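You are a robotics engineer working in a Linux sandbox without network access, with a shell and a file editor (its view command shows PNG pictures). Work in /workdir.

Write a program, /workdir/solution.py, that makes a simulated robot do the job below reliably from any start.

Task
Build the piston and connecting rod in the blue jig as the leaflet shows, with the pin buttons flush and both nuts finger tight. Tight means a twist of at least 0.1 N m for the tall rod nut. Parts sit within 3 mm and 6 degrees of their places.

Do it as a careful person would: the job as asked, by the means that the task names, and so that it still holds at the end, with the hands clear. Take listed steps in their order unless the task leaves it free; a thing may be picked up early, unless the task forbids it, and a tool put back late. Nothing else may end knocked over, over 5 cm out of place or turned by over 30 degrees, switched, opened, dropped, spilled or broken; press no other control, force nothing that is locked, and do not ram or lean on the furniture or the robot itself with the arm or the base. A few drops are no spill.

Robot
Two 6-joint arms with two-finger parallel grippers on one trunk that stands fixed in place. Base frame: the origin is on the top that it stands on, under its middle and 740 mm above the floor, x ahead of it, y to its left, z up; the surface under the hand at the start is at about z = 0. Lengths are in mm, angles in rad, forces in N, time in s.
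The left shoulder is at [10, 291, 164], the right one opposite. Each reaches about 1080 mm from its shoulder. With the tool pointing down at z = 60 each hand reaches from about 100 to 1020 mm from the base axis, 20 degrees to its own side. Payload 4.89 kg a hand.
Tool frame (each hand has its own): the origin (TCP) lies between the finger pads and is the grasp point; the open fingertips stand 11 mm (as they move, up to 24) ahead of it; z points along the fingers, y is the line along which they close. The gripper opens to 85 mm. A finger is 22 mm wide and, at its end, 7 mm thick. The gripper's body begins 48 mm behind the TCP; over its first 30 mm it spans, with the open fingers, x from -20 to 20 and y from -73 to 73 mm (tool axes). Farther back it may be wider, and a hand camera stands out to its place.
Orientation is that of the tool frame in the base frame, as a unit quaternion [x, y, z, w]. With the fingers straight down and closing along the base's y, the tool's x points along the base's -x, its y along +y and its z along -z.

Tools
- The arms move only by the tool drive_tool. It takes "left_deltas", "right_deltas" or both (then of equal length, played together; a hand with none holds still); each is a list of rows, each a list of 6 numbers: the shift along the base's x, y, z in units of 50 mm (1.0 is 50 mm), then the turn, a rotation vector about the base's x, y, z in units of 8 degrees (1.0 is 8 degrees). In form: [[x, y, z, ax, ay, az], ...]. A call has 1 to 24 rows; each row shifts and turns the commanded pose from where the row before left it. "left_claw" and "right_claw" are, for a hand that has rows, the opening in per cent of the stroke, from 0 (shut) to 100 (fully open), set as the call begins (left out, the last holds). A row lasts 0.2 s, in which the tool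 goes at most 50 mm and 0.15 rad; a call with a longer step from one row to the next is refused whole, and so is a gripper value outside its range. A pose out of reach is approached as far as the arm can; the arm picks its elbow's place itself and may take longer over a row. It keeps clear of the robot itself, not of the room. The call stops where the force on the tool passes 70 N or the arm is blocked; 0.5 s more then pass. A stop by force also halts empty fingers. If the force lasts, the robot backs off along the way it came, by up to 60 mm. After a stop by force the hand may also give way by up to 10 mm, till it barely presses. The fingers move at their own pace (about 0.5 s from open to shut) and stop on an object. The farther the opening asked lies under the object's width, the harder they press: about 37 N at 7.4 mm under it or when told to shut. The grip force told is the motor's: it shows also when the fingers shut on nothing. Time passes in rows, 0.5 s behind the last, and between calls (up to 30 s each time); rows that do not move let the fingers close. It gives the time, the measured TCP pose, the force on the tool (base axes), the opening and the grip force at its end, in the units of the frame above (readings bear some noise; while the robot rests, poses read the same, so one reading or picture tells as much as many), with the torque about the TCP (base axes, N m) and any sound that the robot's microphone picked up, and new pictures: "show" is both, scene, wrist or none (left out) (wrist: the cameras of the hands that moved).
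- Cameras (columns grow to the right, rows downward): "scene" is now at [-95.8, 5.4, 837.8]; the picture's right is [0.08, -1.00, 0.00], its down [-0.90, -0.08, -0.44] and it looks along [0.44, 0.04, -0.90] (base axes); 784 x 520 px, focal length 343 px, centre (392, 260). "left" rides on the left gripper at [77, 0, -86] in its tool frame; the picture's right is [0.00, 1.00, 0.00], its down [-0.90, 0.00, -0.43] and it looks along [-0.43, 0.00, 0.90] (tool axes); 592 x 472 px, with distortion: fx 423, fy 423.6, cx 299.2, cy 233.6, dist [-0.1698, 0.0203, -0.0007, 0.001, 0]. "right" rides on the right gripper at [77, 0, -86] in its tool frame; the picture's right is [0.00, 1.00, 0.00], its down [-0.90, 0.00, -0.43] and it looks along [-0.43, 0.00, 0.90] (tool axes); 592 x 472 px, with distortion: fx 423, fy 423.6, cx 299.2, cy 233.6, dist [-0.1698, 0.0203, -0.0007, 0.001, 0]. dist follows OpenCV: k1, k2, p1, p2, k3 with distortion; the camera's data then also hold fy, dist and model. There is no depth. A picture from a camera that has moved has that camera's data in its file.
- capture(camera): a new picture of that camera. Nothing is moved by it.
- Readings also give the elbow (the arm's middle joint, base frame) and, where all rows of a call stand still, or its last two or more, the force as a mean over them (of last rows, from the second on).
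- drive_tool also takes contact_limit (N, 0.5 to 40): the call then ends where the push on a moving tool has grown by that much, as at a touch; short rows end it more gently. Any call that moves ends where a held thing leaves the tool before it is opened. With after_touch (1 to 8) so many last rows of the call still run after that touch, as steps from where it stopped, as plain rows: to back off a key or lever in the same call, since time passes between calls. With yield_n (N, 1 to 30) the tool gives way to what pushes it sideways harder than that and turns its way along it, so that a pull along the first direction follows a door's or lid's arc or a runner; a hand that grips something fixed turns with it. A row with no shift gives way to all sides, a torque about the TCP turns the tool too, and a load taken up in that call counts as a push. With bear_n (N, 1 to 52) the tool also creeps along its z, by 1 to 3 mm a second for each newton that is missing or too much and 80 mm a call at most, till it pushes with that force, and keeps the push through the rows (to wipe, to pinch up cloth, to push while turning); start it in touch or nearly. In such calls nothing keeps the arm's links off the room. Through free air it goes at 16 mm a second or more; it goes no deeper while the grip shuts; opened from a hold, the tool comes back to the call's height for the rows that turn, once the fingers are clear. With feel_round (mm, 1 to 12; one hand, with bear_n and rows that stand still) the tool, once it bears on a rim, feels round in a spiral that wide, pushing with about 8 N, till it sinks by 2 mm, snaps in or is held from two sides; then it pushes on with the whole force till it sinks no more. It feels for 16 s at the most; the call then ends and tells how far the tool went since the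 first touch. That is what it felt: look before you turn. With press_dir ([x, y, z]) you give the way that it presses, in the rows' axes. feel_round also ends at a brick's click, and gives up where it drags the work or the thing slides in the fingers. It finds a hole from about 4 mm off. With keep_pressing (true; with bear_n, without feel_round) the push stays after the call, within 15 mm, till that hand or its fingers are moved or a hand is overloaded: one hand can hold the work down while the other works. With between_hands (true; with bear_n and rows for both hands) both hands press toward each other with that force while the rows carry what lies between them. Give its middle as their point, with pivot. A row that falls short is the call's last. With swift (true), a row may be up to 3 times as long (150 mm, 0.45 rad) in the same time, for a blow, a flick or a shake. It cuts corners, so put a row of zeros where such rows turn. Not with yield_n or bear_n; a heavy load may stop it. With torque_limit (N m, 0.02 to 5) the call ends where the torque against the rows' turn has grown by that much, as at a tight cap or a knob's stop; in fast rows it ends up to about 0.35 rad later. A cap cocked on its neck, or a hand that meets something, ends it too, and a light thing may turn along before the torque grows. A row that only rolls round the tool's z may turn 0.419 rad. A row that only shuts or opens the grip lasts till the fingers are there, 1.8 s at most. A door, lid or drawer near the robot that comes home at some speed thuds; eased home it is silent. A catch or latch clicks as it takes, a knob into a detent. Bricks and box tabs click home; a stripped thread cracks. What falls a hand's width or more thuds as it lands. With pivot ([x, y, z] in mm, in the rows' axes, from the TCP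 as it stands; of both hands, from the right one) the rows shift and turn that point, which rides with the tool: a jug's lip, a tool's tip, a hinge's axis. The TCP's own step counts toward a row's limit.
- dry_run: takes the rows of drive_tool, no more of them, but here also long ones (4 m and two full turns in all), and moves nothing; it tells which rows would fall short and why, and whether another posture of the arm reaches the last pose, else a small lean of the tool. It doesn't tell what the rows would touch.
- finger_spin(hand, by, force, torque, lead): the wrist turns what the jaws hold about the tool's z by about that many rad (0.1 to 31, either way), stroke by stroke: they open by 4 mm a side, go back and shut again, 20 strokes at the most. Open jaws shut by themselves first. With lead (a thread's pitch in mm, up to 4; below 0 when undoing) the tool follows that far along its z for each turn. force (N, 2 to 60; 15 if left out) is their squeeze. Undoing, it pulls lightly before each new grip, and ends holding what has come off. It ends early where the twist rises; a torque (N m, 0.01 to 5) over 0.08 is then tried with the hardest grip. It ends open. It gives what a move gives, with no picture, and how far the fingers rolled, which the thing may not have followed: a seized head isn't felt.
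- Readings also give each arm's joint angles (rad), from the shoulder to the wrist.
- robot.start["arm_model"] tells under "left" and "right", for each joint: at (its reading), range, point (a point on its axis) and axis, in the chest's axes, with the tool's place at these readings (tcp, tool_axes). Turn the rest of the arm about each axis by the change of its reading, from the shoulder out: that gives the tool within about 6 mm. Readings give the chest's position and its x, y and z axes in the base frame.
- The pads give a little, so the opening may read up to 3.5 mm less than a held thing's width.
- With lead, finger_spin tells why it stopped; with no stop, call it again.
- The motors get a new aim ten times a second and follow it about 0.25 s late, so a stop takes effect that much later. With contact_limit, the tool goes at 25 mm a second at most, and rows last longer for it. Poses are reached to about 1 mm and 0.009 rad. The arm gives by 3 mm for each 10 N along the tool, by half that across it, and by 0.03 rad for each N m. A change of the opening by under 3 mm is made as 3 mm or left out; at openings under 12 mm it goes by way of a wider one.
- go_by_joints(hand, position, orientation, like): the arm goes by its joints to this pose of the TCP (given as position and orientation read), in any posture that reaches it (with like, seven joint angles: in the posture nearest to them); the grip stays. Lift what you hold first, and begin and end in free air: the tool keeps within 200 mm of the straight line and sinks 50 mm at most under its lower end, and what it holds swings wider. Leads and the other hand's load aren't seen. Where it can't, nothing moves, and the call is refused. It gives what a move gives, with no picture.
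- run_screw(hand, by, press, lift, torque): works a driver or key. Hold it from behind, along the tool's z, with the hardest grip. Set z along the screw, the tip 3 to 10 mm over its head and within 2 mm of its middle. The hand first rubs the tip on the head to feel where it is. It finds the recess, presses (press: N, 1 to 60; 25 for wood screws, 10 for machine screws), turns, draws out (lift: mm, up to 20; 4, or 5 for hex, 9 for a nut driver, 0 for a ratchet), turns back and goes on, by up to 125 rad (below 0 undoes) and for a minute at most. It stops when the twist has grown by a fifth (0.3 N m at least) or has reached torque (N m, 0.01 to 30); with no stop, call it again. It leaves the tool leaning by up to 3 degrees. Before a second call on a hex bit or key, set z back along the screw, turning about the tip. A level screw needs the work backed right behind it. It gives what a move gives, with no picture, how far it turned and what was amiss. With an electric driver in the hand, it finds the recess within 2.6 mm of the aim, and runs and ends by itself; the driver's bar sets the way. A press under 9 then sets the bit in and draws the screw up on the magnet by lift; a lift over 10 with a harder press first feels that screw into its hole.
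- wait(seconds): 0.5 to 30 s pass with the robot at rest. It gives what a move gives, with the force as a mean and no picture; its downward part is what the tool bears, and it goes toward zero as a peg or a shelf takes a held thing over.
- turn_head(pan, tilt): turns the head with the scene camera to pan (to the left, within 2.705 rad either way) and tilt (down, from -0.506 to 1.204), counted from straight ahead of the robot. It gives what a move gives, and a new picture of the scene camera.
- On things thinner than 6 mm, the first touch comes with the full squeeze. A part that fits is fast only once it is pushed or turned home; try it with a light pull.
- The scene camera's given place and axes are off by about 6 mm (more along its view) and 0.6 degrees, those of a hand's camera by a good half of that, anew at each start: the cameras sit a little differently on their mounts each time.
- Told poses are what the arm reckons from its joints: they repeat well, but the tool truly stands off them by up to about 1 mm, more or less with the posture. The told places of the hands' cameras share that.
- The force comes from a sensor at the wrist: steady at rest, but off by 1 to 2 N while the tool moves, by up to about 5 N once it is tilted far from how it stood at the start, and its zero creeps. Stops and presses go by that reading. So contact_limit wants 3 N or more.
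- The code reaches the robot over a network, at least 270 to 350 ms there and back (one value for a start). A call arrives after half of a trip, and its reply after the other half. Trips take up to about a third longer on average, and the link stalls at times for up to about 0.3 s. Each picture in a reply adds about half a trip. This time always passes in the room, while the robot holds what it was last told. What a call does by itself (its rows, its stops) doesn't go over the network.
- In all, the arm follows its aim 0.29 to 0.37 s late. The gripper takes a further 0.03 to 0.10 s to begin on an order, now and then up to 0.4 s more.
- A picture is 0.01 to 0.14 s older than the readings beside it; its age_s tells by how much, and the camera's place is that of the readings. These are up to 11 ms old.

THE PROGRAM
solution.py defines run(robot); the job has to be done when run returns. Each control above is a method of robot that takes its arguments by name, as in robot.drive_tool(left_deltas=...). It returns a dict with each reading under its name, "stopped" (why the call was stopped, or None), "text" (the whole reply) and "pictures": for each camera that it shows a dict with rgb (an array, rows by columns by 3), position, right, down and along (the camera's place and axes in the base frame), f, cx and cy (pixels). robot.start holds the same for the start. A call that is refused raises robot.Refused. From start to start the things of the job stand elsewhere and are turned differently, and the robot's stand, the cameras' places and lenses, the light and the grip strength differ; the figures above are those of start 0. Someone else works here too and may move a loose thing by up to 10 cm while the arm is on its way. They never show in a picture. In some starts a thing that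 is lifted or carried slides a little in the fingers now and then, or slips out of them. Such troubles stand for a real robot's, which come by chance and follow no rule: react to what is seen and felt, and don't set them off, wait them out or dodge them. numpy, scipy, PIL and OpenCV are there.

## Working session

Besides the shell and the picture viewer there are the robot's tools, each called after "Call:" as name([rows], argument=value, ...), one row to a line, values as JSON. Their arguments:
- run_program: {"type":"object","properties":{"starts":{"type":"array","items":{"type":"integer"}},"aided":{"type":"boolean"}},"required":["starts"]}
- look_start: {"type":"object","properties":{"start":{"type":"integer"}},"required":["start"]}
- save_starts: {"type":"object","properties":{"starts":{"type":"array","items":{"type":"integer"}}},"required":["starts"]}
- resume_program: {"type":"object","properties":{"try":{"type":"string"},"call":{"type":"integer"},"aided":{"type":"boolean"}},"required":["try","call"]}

Start 0 reads:
t: 0.0
left_position: [458.4, 120.9, 390.4]
left_orientation: [0.0, 1.0, 0.0, 0.001]
left_force: [0.0, 0.0, 0.0]
left_ft_torque: [0.0, 0.0, 0.0]
left_width: 85.1
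left_grip_force: 0.1
left_joint angles: [0.372, -0.024, 0.0, 1.484, 1.461, 1.571, 0.37]
left_elbow: [47.9, 417.2, 589.0]
right_position: [490.7, -369.3, 321.4]
right_orientation: [-0.002, 1.0, 0.0, 0.001]
right_force: [0.0, 0.0, 0.0]
right_ft_torque: [0.0, 0.0, 0.0]
right_width: 85.1
right_grip_force: 0.0
right_joint angles: [-0.197, -0.188, 0.0, 1.805, 1.618, 1.571, -0.201]
right_elbow: [-16.1, -397.8, 581.9]
chest position: [-0.1, 0.1, 164.1]
chest axes: [[1.0, 0.0004, 0.0], [-0.0004, 1.0, 0.0], [0.0, 0.0, 1.0]]
head pan, tilt: [0.084, 1.117]
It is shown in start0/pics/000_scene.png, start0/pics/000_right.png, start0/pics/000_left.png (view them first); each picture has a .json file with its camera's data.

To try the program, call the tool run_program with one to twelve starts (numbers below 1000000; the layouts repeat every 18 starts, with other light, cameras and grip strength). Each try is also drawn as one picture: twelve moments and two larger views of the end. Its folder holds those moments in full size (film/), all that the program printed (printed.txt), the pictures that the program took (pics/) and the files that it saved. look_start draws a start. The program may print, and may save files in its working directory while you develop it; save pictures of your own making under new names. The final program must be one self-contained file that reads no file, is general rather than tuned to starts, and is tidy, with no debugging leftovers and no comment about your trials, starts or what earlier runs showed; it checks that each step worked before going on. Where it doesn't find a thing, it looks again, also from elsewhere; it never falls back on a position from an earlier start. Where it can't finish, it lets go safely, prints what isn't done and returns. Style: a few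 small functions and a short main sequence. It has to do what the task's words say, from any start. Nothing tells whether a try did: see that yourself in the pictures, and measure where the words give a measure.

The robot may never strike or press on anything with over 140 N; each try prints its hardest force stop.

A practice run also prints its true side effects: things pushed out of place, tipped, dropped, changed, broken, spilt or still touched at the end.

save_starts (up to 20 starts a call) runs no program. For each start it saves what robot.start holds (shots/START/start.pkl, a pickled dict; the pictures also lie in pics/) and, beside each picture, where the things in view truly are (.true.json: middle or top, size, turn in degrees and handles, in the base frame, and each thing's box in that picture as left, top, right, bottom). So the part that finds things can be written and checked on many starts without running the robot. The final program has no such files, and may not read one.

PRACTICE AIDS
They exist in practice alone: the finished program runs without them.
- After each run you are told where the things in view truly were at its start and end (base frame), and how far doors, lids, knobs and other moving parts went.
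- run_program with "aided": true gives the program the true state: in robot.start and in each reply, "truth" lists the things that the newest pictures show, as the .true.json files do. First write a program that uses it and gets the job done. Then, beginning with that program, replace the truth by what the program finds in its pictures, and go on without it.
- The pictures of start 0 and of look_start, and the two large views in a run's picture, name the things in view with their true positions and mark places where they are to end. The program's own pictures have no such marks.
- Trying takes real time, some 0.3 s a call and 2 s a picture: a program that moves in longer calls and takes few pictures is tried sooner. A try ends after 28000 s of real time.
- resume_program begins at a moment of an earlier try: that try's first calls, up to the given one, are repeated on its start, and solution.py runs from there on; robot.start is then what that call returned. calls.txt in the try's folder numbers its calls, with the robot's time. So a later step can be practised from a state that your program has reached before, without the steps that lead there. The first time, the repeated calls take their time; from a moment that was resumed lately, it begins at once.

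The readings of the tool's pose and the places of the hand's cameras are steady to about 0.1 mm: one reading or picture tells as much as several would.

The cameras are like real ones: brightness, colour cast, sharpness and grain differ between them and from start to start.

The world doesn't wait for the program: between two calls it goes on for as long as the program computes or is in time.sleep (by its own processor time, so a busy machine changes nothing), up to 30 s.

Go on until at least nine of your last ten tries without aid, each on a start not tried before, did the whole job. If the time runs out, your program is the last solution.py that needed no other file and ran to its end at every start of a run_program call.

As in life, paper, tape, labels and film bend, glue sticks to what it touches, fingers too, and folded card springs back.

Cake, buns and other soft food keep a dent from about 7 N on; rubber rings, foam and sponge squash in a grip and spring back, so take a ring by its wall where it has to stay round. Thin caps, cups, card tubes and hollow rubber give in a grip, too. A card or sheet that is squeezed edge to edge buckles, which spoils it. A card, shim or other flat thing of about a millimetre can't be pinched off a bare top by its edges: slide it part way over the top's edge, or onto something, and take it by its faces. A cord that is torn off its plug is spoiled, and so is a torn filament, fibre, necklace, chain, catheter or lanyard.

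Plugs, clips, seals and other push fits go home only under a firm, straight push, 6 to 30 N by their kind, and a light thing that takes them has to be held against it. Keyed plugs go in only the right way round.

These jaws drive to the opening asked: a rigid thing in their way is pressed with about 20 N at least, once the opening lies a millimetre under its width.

```bash
cd /workdir; ls -laR . | head -50; cat start0/pics/*.json; nproc; free -g; python3 -c "import numpy, scipy, cv2, PIL; print(numpy.__version__, scipy.__version__, cv2.__version__, PIL.__version__)"
```

```text
.:
total 16
drwxr-xr-x  4 agent agent 4096 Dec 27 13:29 .
drwxr-xr-x 22 root  root  4096 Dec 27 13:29 ..
drwxr-xr-x  2 agent agent 4096 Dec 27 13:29 pics
drwxr-xr-x  3 agent agent 4096 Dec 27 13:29 start0

./pics:
total 8
drwxr-xr-x 2 agent agent 4096 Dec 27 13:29 .
drwxr-xr-x 4 agent agent 4096 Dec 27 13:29 ..

./start0:
total 12
drwxr-xr-x 3 agent agent 4096 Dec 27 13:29 .
drwxr-xr-x 4 agent agent 4096 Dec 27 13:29 ..
drwxr-xr-x 2 agent agent 4096 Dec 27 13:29 pics

./start0/pics:
total 1376
drwxr-xr-x 2 agent agent   4096 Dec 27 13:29 .
drwxr-xr-x 3 agent agent   4096 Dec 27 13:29 ..
-rw-r--r-- 1 agent agent    269 Jan  1  1970 000_left.json
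-rw-r--r-- 1 agent agent 356933 Jan  1  1970 000_left.png
-rw-r--r-- 1 agent agent    271 Jan  1  1970 000_right.json
-rw-r--r-- 1 agent agent 379049 Jan  1  1970 000_right.png
-rw-r--r-- 1 agent agent    193 Jan  1  1970 000_scene.json
-rw-r--r-- 1 agent agent 643781 Jan  1  1970 000_scene.png
{"position": [381.6, 120.3, 476.8], "right": [0.0028, 1.0, 0.0009], "down": [0.9019, -0.0029, 0.432], "along": [0.432, -0.0004, -0.9019], "f": 423.0, "cx": 299.2, "cy": 233.6, "fy": 423.6, "dist": [-0.1698, 0.0203, -0.0007, 0.001, 0], "model": "radial", "age_s": 0.104}{"position": [413.1, -368.9, 408.4], "right": [-0.0013, 1.0, 0.0008], "down": [0.9017, 0.0009, 0.4323], "along": [0.4323, 0.0013, -0.9017], "f": 423.0, "cx": 299.2, "cy": 233.6, "fy": 423.6, "dist": [-0.1698, 0.0203, -0.0007, 0.001, 0], "model": "radial", "age_s": 0.127}{"position": [-95.8, 5.4, 837.8], "right": [0.0849, -0.9964, 0.0], "down": [-0.8956, -0.0763, -0.4384], "along": [0.4368, 0.0372, -0.8988], "f": 342.7, "cx": 392.0, "cy": 260.0, "age_s": 0.128}2
               total        used        free      shared  buff/cache   available
Mem:               3           0           3           0           0           3
Swap:              0           0           0
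2.3.5 1.16.1 4.12.0 12.3.0
```

View /workdir/start0/pics/000_scene.png

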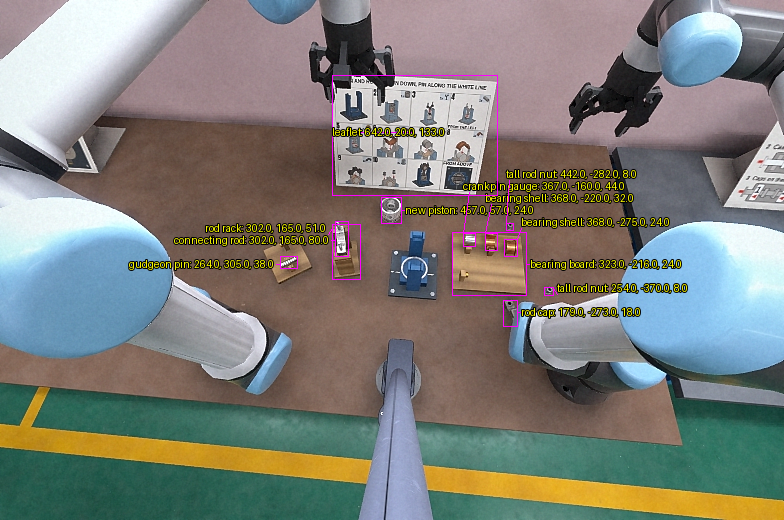

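View /workdir/start0/pics/000_left.png

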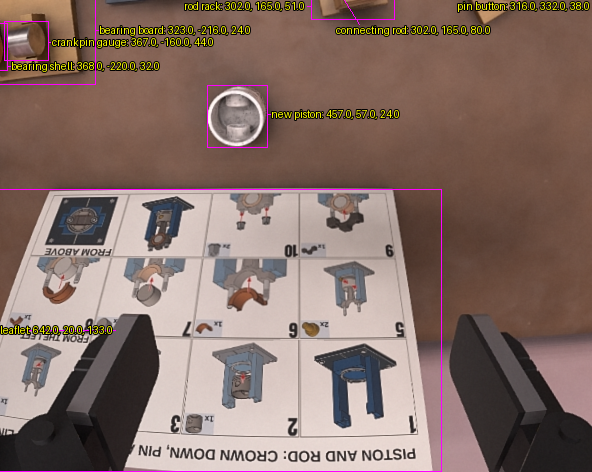

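View /workdir/start0/pics/000_right.png

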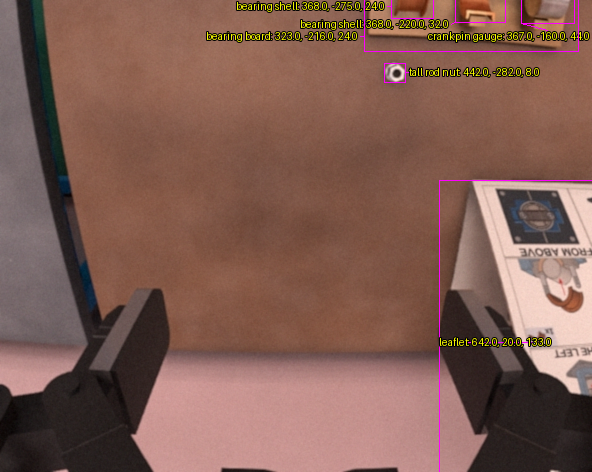

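Call:
save_starts(starts=[0,1,2,3,4,5,6,7,8,9,10,11,12,13,14,15,16,17])

```text
shots/0: start.pkl, pics/000_scene.true.json, pics/000_right.true.json, pics/000_left.true.json
shots/1: start.pkl, pics/000_scene.true.json, pics/000_right.true.json, pics/000_left.true.json
shots/2: start.pkl, pics/000_scene.true.json, pics/000_right.true.json, pics/000_left.true.json
shots/3: start.pkl, pics/000_scene.true.json, pics/000_right.true.json, pics/000_left.true.json
shots/4: start.pkl, pics/000_scene.true.json, pics/000_right.true.json, pics/000_left.true.json
shots/5: start.pkl, pics/000_scene.true.json, pics/000_right.true.json, pics/000_left.true.json
shots/6: start.pkl, pics/000_scene.true.json, pics/000_right.true.json, pics/000_left.true.json
shots/7: start.pkl, pics/000_scene.true.json, pics/000_right.true.json, pics/000_left.true.json
shots/8: start.pkl, pics/000_scene.true.json, pics/000_right.true.json, pics/000_left.true.json
shots/9: start.pkl, pics/000_scene.true.json, pics/000_right.true.json, pics/000_left.true.json
shots/10: start.pkl, pics/000_scene.true.json, pics/000_right.true.json, pics/000_left.true.json
shots/11: start.pkl, pics/000_scene.true.json, pics/000_right.true.json, pics/000_left.true.json
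shots/12: start.pkl, pics/000_scene.true.json, pics/000_right.true.json, pics/000_left.true.json
shots/13: start.pkl, pics/000_scene.true.json, pics/000_right.true.json, pics/000_left.true.json
shots/14: start.pkl, pics/000_scene.true.json, pics/000_right.true.json, pics/000_left.true.json
shots/15: start.pkl, pics/000_scene.true.json, pics/000_right.true.json, pics/000_left.true.json
shots/16: start.pkl, pics/000_scene.true.json, pics/000_right.true.json, pics/000_left.true.json
shots/17: start.pkl, pics/000_scene.true.json, pics/000_right.true.json, pics/000_left.true.json
```

```bash
cd /workdir; ls -R shots | head -40; cat shots/0/pics/*scene*.true.json; python3 -c "
import pickle
d=pickle.load(open('shots/0/start.pkl','rb'))
for k,v in d.items():
    if k=='pictures':
        for c,p in v.items(): print(c,{a:(b if a!='rgb' else b.shape) for a,b in p.items()})
    else: print(k,repr(v))
"
```

```text
shots:
0
1
10
11
12
13
14
15
16
17
2
3
4
5
6
7
8
9

shots/0:
pics
start.pkl

shots/0/pics:
000_left.json
000_left.png
000_left.true.json
000_right.json
000_right.png
000_right.true.json
000_scene.json
000_scene.png
000_scene.true.json

shots/1:
pics
start.pkl

shots/1/pics:
{"time_s": 0.0, "things": [{"name": "new piston", "centre": [457.0, 57.0, 24.0], "size": [56.0, 56.0, 48.0], "yaw": 179.0, "tilt": 0, "foot_top_z": [0.0, 48.0], "box": [381, 197, 401, 223]}, {"name": "connecting rod", "centre": [302.0, 165.0, 80.0], "size": [20.0, 74.0, 134.0], "yaw": -77.0, "tilt": 0, "foot_top_z": [14.0, 147.0], "box": [335, 221, 348, 256]}, {"name": "gudgeon pin", "centre": [264.0, 305.0, 38.0], "size": [42.0, 14.0, 14.0], "yaw": -56.0, "tilt": 0, "foot_top_z": [31.0, 45.0], "box": [280, 256, 297, 268]}, {"name": "pin button", "centre": [316.0, 332.0, 38.0], "size": [14.0, 14.0,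 17.0], "yaw": 124.0, "tilt": 94, "foot_top_z": [30.0, 45.0]}, {"name": "bearing shell", "centre": [368.0, -220.0, 32.0], "size": [25.0, 47.0, 23.0], "yaw": -89.0, "tilt": 0, "foot_top_z": [21.0, 44.0], "box": [485, 233, 497, 250]}, {"name": "crankpin gauge", "centre": [367.0, -160.0, 44.0], "size": [26.0, 33.0, 33.0], "yaw": -89.0, "tilt": 0, "foot_top_z": [27.0, 61.0], "box": [463, 233, 475, 246]}, {"name": "bearing shell", "centre": [368.0, -275.0, 24.0], "size": [25.0, 47.0, 23.0], "yaw": -89.0, "tilt": 180, "foot_top_z": [12.0, 35.0], "box": [504, 239, 517, 256]}, {"name": "rod cap", "centre": [179.0, -273.0, 18.0], "size": [20.0, 75.0, 35.0], "yaw": -70.0, "tilt": 0, "foot_top_z": [0.0, 35.0], "box": [503, 300, 517, 326]}, {"name": "tall rod nut", "centre": [254.0, -370.0, 8.0], "size": [17.0, 17.0, 15.0], "yaw": 149.0, "tilt": 0, "foot_top_z": [0.0, 15.0], "box": [544, 287, 553, 295]}, {"name": "tall rod nut", "centre": [442.0, -282.0, 8.0], "size": [17.0, 17.0, 15.0], "yaw": 23.0, "tilt": 0, "foot_top_z": [0.0, 15.0], "box": [506, 223, 513, 230]}, {"name": "leaflet", "centre": [642.0, 20.0, 133.0], "size": [420.0, 193.0, 265.0], "yaw": -90.0, "tilt": 0, "foot_top_z": [0.0, 265.0], "box": [332, 75, 497, 195]}, {"name": "rod rack", "centre": [302.0, 165.0, 51.0], "size": [68.0, 104.0, 102.0], "yaw": -77.0, "tilt": 0, "foot_top_z": [0.0, 102.0], "box": [332, 224, 360, 279]}, {"name": "bearing board", "centre": [323.0, -216.0, 24.0], "size": [190.0, 170.0, 47.0], "yaw": -89.0, "tilt": 0, "foot_top_z": [0.0, 47.0], "box": [452, 232, 526, 295]}]}stopped None
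text 't: 0.0\nleft_position: [458.4, 120.9, 390.4]\nleft_orientation: [0.0, 1.0, 0.0, 0.001]\nleft_force: [0.0, 0.0, 0.0]\nleft_ft_torque: [0.0, 0.0, 0.0]\nleft_width: 85.1\nleft_grip_force: 0.1\nleft_joint angles: [0.372, -0.024, 0.0, 1.484, 1.461, 1.571, 0.37]\nleft_elbow: [47.9, 417.2, 589.0]\nright_position: [490.7, -369.3, 321.4]\nright_orientation: [-0.002, 1.0, 0.0, 0.001]\nright_force: [0.0, 0.0, 0.0]\nright_ft_torque: [0.0, 0.0, 0.0]\nright_width: 85.1\nright_grip_force: 0.0\nright_joint angles: [-0.197, -0.188, 0.0, 1.805, 1.618, 1.571, -0.201]\nright_elbow: [-16.1, -397.8, 581.9]\nchest position: [-0.1, 0.1, 164.1]\nchest axes: [[1.0, 0.0004, 0.0], [-0.0004, 1.0, 0.0], [0.0, 0.0, 1.0]]\nhead pan, tilt: [0.084, 1.117]'
t 0.0
left_position [458.4, 120.9, 390.4]
left_orientation [0.0, 1.0, 0.0, 0.001]
left_force [0.0, 0.0, 0.0]
left_ft_torque [0.0, 0.0, 0.0]
left_width 85.1
left_grip_force 0.1
left_joint angles [0.372, -0.024, 0.0, 1.484, 1.461, 1.571, 0.37]
left_elbow [47.9, 417.2, 589.0]
right_position [490.7, -369.3, 321.4]
right_orientation [-0.002, 1.0, 0.0, 0.001]
right_force [0.0, 0.0, 0.0]
right_ft_torque [0.0, 0.0, 0.0]
right_width 85.1
right_grip_force 0.0
right_joint angles [-0.197, -0.188, 0.0, 1.805, 1.618, 1.571, -0.201]
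right_elbow [-16.1, -397.8, 581.9]
chest position [-0.1, 0.1, 164.1]
chest axes [[1.0, 0.0004, 0.0], [-0.0004, 1.0, 0.0], [0.0, 0.0, 1.0]]
head pan, tilt [0.084, 1.117]
scene {'position': array([-95.8,   5.4, 837.8]), 'right': array([ 0.0849, -0.9964,  0.    ]), 'down': array([-0.8956, -0.0763, -0.4384]), 'along': array([ 0.4368,  0.0372, -0.8988]), 'f': 342.7, 'cx': 392.0, 'cy': 260.0, 'age_s': 0.128, 'rgb': (520, 784, 3)}
right {'position': array([ 413.1, -368.9,  408.4]), 'right': array([-1.3e-03,  1.0e+00,  8.0e-04]), 'down': array([9.017e-01, 9.000e-04, 4.323e-01]), 'along': array([ 0.4323,  0.0013, -0.9017]), 'f': 423.0, 'cx': 299.2, 'cy': 233.6, 'fy': 423.6, 'dist': array([-0.1698,  0.0203, -0.0007,  0.001 ,  0.    ]), 'model': 'radial', 'age_s': 0.127, 'rgb': (472, 592, 3)}
left {'position': array([381.6, 120.3, 476.8]), 'right': array([2.8e-03, 1.0e+00, 9.0e-04]), 'down': array([ 0.9019, -0.0029,  0.432 ]), 'along': array([ 4.320e-01, -4.000e-04, -9.019e-01]), 'f': 423.0, 'cx': 299.2, 'cy': 233.6, 'fy': 423.6, 'dist': array([-0.1698,  0.0203, -0.0007,  0.001 ,  0.    ]), 'model': 'radial', 'age_s': 0.104, 'rgb': (472, 592, 3)}
arm_model {'left': {'at': [0.37193, -0.02356, 0.0, 1.48336, 1.46102, 1.57097, 0.37071], 'range': [[-2.96706, 2.96706], [-1.65806, 1.95477], [0.0, 0.0], [0.03491, 2.86234], [-1.15192, 4.76475], [-2.96706, 2.96706], [-3.05433, 3.05433]], 'point': [[60.0, 420.0, 0.0], [9.8, 291.4, 0.0], [9.8, 291.4, 0.0], [48.1, 417.1, 424.9], [411.1, 275.5, 468.4], [364.9, 157.2, 468.4], [458.2, 120.8, 368.5]], 'axis': [[0.0, 0.0, -1.0], [0.3635, 0.9316, 0.0], [0.0, 0.0, 0.0], [0.3635, 0.9316, 0.0], [-0.3635, -0.9316, 0.0], [0.9316, -0.3635, 0.0012], [-0.0012, 0.0004, 1.0]], 'slides': [False, False, False, False, False, False, False], 'tcp': [458.3, 120.8, 226.4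], 'tool_axes': [[-1.0, 0.0012, -0.0012], [0.0012, 1.0, -0.0004], [0.0012, -0.0004, -1.0]]}, 'right': {'at': [-0.19722, -0.18832, 0.0, 1.80554, 1.61879, 1.57097, -0.19984], 'range': [[-2.96706, 2.96706], [-1.65806, 1.95477], [0.0, 0.0], [0.03491, 2.86234], [-1.15192, 4.76475], [-2.96706, 2.96706], [-3.05433, 3.05433]], 'point': [[60.0, -420.0, 0.0], [87.0, -284.7, 0.0], [87.0, -284.7, 0.0], [-16.7, -397.5, 417.5], [367.3, -474.3, 399.4], [392.2, -349.7, 399.4], [490.4, -369.4, 299.5]], 'axis': [[0.0, 0.0, 1.0], [0.196, 0.9806, 0.0], [0.0, 0.0, 0.0], [0.196, 0.9806, 0.0], [-0.196, -0.9806, 0.0], [-0.9806, 0.196, -0.0016], [0.0016, -0.0005, -1.0]], 'slides': [False, False, False, False, False, False, False], 'tcp': [490.7, -369.5, 157.5], 'tool_axes': [[-1.0, -0.0026, -0.0016], [-0.0026, 1.0, -0.0005], [0.0016, -0.0005, -1.0]]}}
```

```bash
cd /workdir; mkdir -p work; python3 -c "
import json,pickle
for s in range(18):
    print('---',s)
    seen={}
    for c in ['scene','left','right']:
        t=json.load(open(f'shots/{s}/pics/000_{c}.true.json'))
        for th in t['things']:
            seen[(th['name'],tuple(th['centre']))]=th
    d=pickle.load(open(f'shots/{s}/start.pkl','rb'))
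    print(d['left_position'],d['right_position'],d['head pan, tilt'],d['pictures']['scene']['position'],d['pictures']['scene']['f'],d['pictures']['left']['f'], d['chest position'])
    print('; '.join(f\"{k[0].split()[-1]}{[int(x) for x in th['centre']]}y{int(th['yaw'])}\"+(f\"t{th['tilt']}\" if th['tilt'] else '') for k,th in sorted(seen.items())))
"
python3 -c "
from PIL import Image
import pickle
W=Image.new('RGB',(784*3,520*3))
for s in range(9):
    d=pickle.load(open(f'/workdir/shots/{s}/start.pkl','rb'))
    W.paste(Image.fromarray(d['pictures']['scene']['rgb']),((s%3)*784,(s//3)*520))
W.save('/workdir/work/scenes0.png')
W=Image.new('RGB',(784*3,520*3))
for s in range(9):
    d=pickle.load(open(f'/workdir/shots/{s+9}/start.pkl','rb'))
    W.paste(Image.fromarray(d['pictures']['scene']['rgb']),((s%3)*784,(s//3)*520))
W.save('/workdir/work/scenes1.png')
"
```

```text
--- 0
[458.4, 120.9, 390.4] [490.7, -369.3, 321.4] [0.084, 1.117] [-95.8   5.4 837.8] 342.7 423.0 [-0.1, 0.1, 164.1]
board[323, -216, 24]y-89; shell[368, -275, 24]y-89t180; shell[368, -220, 32]y-89; rod[302, 165, 80]y-77; gauge[367, -160, 44]y-89; pin[264, 305, 38]y-56; leaflet[642, 20, 133]y-90; piston[457, 57, 24]y179; button[316, 332, 38]y124t94; cap[179, -273, 18]y-70; rack[302, 165, 51]y-77; nut[254, -370, 8]y149; nut[442, -282, 8]y23
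--- 1
[642.3, 228.0, 304.9] [530.4, -182.9, 387.2] [0.009, 1.25] [-1.060e+02  4.000e-01  8.299e+02] 323.8 423.0 [-0.2, 0.1, 164.0]
shell[197, 229, 32]y61; shell[223, 277, 24]y61t180; rod[21, -158, 80]y87; gauge[168, 176, 44]y61; pin[205, -339, 38]y75; piston[286, -147, 24]y133; cap[312, 190, 30]y161; nut[300, 3, 8]y-30
--- 2
[320.2, 747.8, 381.1] [387.1, 34.1, 376.1] [0.077, 1.227] [-104.3    4.3  831.2] 387.2 423.0 [0.0, -0.0, 164.0]
shell[207, 325, 32]y77; shell[219, 378, 24]y77t180; holder[225, 832, 8]y90; rod[163, -109, 80]y79; gauge[194, 266, 44]y77; pin[290, -243, 38]y95; piston[304, -27, 24]y-26; button[288, 232, 38]y-103t94; cap[180, 187, 18]y173; rack[163, -109, 51]y79; nut[46, 80, 8]y29; nut[260, 265, 20]y40
--- 3
[554.4, -89.3, 302.1] [537.7, -554.1, 330.9] [-0.005, 1.162] [-9.90e+01 -3.00e-01  8.35e+02] 357.6 423.0 [0.0, -0.1, 164.0]
board[303, -312, 24]y-94; shell[344, -375, 24]y-94t180; shell[347, -320, 32]y-94; rod[263, 80, 80]y-61; gauge[351, -260, 44]y-94; pin[167, 249, 38]y-72; leaflet[648, -185, 133]y-85; piston[142, -119, 24]y124; cap[418, -158, 18]y48; rack[263, 80, 51]y-61; nut[417, -410, 8]y-5
--- 4
[555.8, 77.7, 377.2] [585.8, -406.5, 372.3] [0.091, 1.023] [-89.    6.5 844.2] 306.4 423.0 [-0.1, 0.1, 164.0]
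shell[386, -299, 32]y-77; shell[399, -352, 24]y-77t180; rod[321, 81, 80]y-118; gauge[372, -240, 44]y-77; pin[253, 270, 38]y-82; leaflet[564, 27, 133]y-90; piston[383, -116, 24]y-15; cap[225, -123, 28]y-124; rack[321, 81, 51]y-118; nut[200, -199, 8]y-103; nut[302, -123, 18]y97
--- 5
[560.6, -31.8, 325.5] [439.9, -420.7, 391.2] [-0.138, 1.213] [-103.5   -7.8  832. ] 377.4 423.0 [0.0, -0.0, 164.0]
shell[283, -280, 32]y-85; shell[288, -335, 24]y-85t180; rod[165, 136, 80]y-84; gauge[277, -220, 44]y-85; pin[191, 311, 38]y-63; leaflet[498, -55, 133]y-105; piston[54, 191, 24]y-127; cap[369, -367, 10]y58t90; nut[63, -286, 8]y90; nut[114, -99, 8]y-126
--- 6
[558.9, -49.3, 326.1] [534.6, -549.9, 377.7] [-0.11, 1.096] [-94.4  -7.3 839.1] 350.6 423.0 [0.1, 0.1, 164.2]
shell[357, -289, 32]y-88; shell[359, -344, 24]y-88t180; rod[225, 116, 80]y-68; gauge[355, -229, 44]y-88; pin[149, 248, 38]y-63; leaflet[574, 52, 133]y-99; piston[153, -171, 24]y-35; cap[194, -267, 18]y43; nut[408, -87, 8]y41; nut[428, -286, 8]y157
--- 7
[463.1, 105.3, 405.0] [599.3, -409.0, 366.4] [0.141, 1.11] [-95.7   9.1 838.2] 346.9 423.0 [-0.2, 0.1, 164.1]
shell[413, -324, 24]y-93t180; shell[416, -270, 32]y-93; rod[360, 136, 80]y-69; gauge[420, -210, 44]y-93; pin[197, 313, 38]y-64; leaflet[623, 23, 133]y-97; piston[406, -26, 24]y-57; button[321, -191, 38]y86t94; cap[334, -132, 24]y-153t10; rack[360, 136, 51]y-69; nut[165, -33, 8]y-109; nut[318, -48, 18]y-35
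--- 8
[534.6, 170.1, 336.9] [608.6, -322.6, 354.0] [0.054, 1.134] [-97.    3.3 836.7] 375.6 423.0 [-0.1, 0.2, 163.9]
shell[212, -197, 32]y-81; shell[221, -251, 24]y-81t180; rod[176, 213, 80]y-112; gauge[203, -137, 44]y-81; pin[354, 254, 38]y-96; leaflet[589, 89, 133]y-93; piston[408, 103, 24]y49; board[382, 252, 24]y-96; button[411, 241, 38]y84t94; cap[144, -53, 18]y73; nut[146, -139, 20]y-32; nut[379, -169, 8]y49
--- 9
[560.7, -13.7, 323.5] [507.6, -579.3, 314.7] [0.182, 1.002] [-88.4  13.  845.7] 311.5 423.0 [-0.1, 0.2, 164.2]
shell[346, -352, 24]y-93t180; shell[349, -297, 32]y-93; rod[381, 88, 80]y-125; gauge[352, -237, 44]y-93; pin[268, 299, 38]y-67; leaflet[615, 71, 133]y-90; piston[353, -77, 24]y132; cap[402, -415, 18]y-55; rack[381, 88, 51]y-125; nut[198, -128, 8]y94
--- 10
[555.4, 78.4, 363.4] [545.2, -514.6, 325.4] [-0.154, 1.098] [-94.9 -10.1 839.1] 374.8 423.0 [0.1, 0.2, 164.1]
shell[372, -312, 24]y-91t180; shell[373, -257, 32]y-91; rod[305, 127, 80]y-106; gauge[374, -197, 44]y-91; pin[206, 251, 38]y-93; leaflet[575, 97, 133]y-103; piston[127, 129, 24]y13; cap[289, -111, 18]y58; rack[305, 127, 51]y-106; nut[198, -208, 8]y-109
--- 11
[555.6, 76.8, 309.7] [450.9, -480.0, 315.3] [-0.161, 1.136] [-97.9 -10.1 836.5] 348.4 423.0 [0.1, -0.1, 164.2]
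board[372, -294, 24]y-85; shell[417, -295, 32]y-85; shell[422, -349, 24]y-85t180; rod[388, 71, 80]y-99; gauge[412, -235, 44]y-85; pin[171, 258, 38]y-83; leaflet[605, -89, 133]y-92; piston[81, -158, 24]y172; button[311, -231, 38]y95t94; cap[321, -46, 23]y-50t9; rack[388, 71, 51]y-99; nut[183, -126, 18]y-142; nut[230, -141, 8]y8
--- 12
[473.1, 35.8, 404.2] [565.5, -540.1, 359.6] [-0.201, 1.143] [-98.8 -12.5 836.2] 320.7 423.0 [-0.0, -0.1, 164.0]
shell[285, -366, 24]y-91t180; shell[286, -311, 32]y-91; rod[294, 87, 80]y-101; gauge[287, -251, 44]y-91; pin[184, 248, 38]y-90; leaflet[550, -61, 133]y-94; piston[458, 214, 24]y92; cap[312, -456, 18]y-32; rack[294, 87, 51]y-101; nut[139, -64, 7]y92t98; nut[327, -46, 8]y-133
--- 13
[502.3, 250.1, 338.8] [456.6, -132.6, 396.5] [0.243, 1.129] [-98.3  15.3 837. ] 355.8 423.0 [0.2, 0.0, 164.0]
board[272, -152, 24]y-93; shell[313, -214, 24]y-93t180; shell[316, -160, 32]y-93; rod[256, 237, 80]y-96; gauge[320, -100, 44]y-93; pin[276, 383, 38]y-85; leaflet[607, 33, 133]y-77; piston[408, 177, 24]y22; board[304, 385, 24]y-85; cap[257, -287, 18]y82; rack[256, 237, 51]y-96; nut[183, 154, 8]y3; nut[297, 153, 8]y95
--- 14
[557.1, 67.3, 308.2] [463.8, -403.9, 392.1] [-0.106, 1.082] [-93.2  -7.1 840.2] 372.9 423.0 [0.0, 0.1, 163.8]
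shell[285, -212, 32]y-67; shell[306, -262, 24]y-67t180; rod[450, 190, 80]y-83; gauge[262, -156, 44]y-67; pin[208, 202, 38]y-88; leaflet[629, 39, 133]y-87; piston[435, -42, 24]y61; cap[273, -357, 10]y-46t90; rack[450, 190, 51]y-83; nut[192, -278, 20]y19; nut[417, -192, 8]y-168
--- 15
[547.7, 125.1, 321.7] [474.6, -298.9, 379.2] [-0.04, 1.091] [-93.7  -2.7 839.5] 315.9 423.0 [-0.1, 0.1, 163.9]
board[270, -267, 24]y-76; shell[315, -261, 32]y-76; shell[329, -314, 24]y-76t180; rod[307, 136, 80]y-104; gauge[300, -203, 44]y-76; pin[255, 293, 38]y-64; leaflet[586, 50, 133]y-87; piston[397, 239, 24]y-176; board[280, 305, 24]y-64; cap[453, -276, 18]y152; rack[307, 136, 51]y-104; nut[185, 21, 7]y-85t98; nut[295, 24, 18]y-170
--- 16
[557.1, 60.1, 377.5] [560.5, -412.2, 369.7] [-0.169, 1.011] [-88.9 -12.2 845.1] 293.7 423.0 [-0.0, -0.2, 164.1]
shell[382, -218, 32]y-82; shell[390, -273, 24]y-82t180; rod[335, 154, 80]y-118; gauge[374, -159, 44]y-82; pin[260, 322, 38]y-80; leaflet[653, -38, 133]y-91; piston[476, -17, 24]y-153; rack[335, 154, 51]y-118
--- 17
[561.3, 8.0, 354.9] [608.6, -480.7, 362.5] [0.03, 1.082] [-93.    2.  840.1] 366.8 423.0 [-0.1, -0.1, 164.0]
shell[381, -241, 32]y-80; shell[391, -295, 24]y-80t180; rod[359, 140, 80]y-97; gauge[370, -182, 44]y-80; pin[179, 306, 38]y-110; leaflet[640, 12, 133]y-98; piston[435, -16, 24]y-131; cap[474, -318, 18]y62; rack[359, 140, 51]y-97; nut[280, -362, 8]y-82; nut[312, -168, 20]y70
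```

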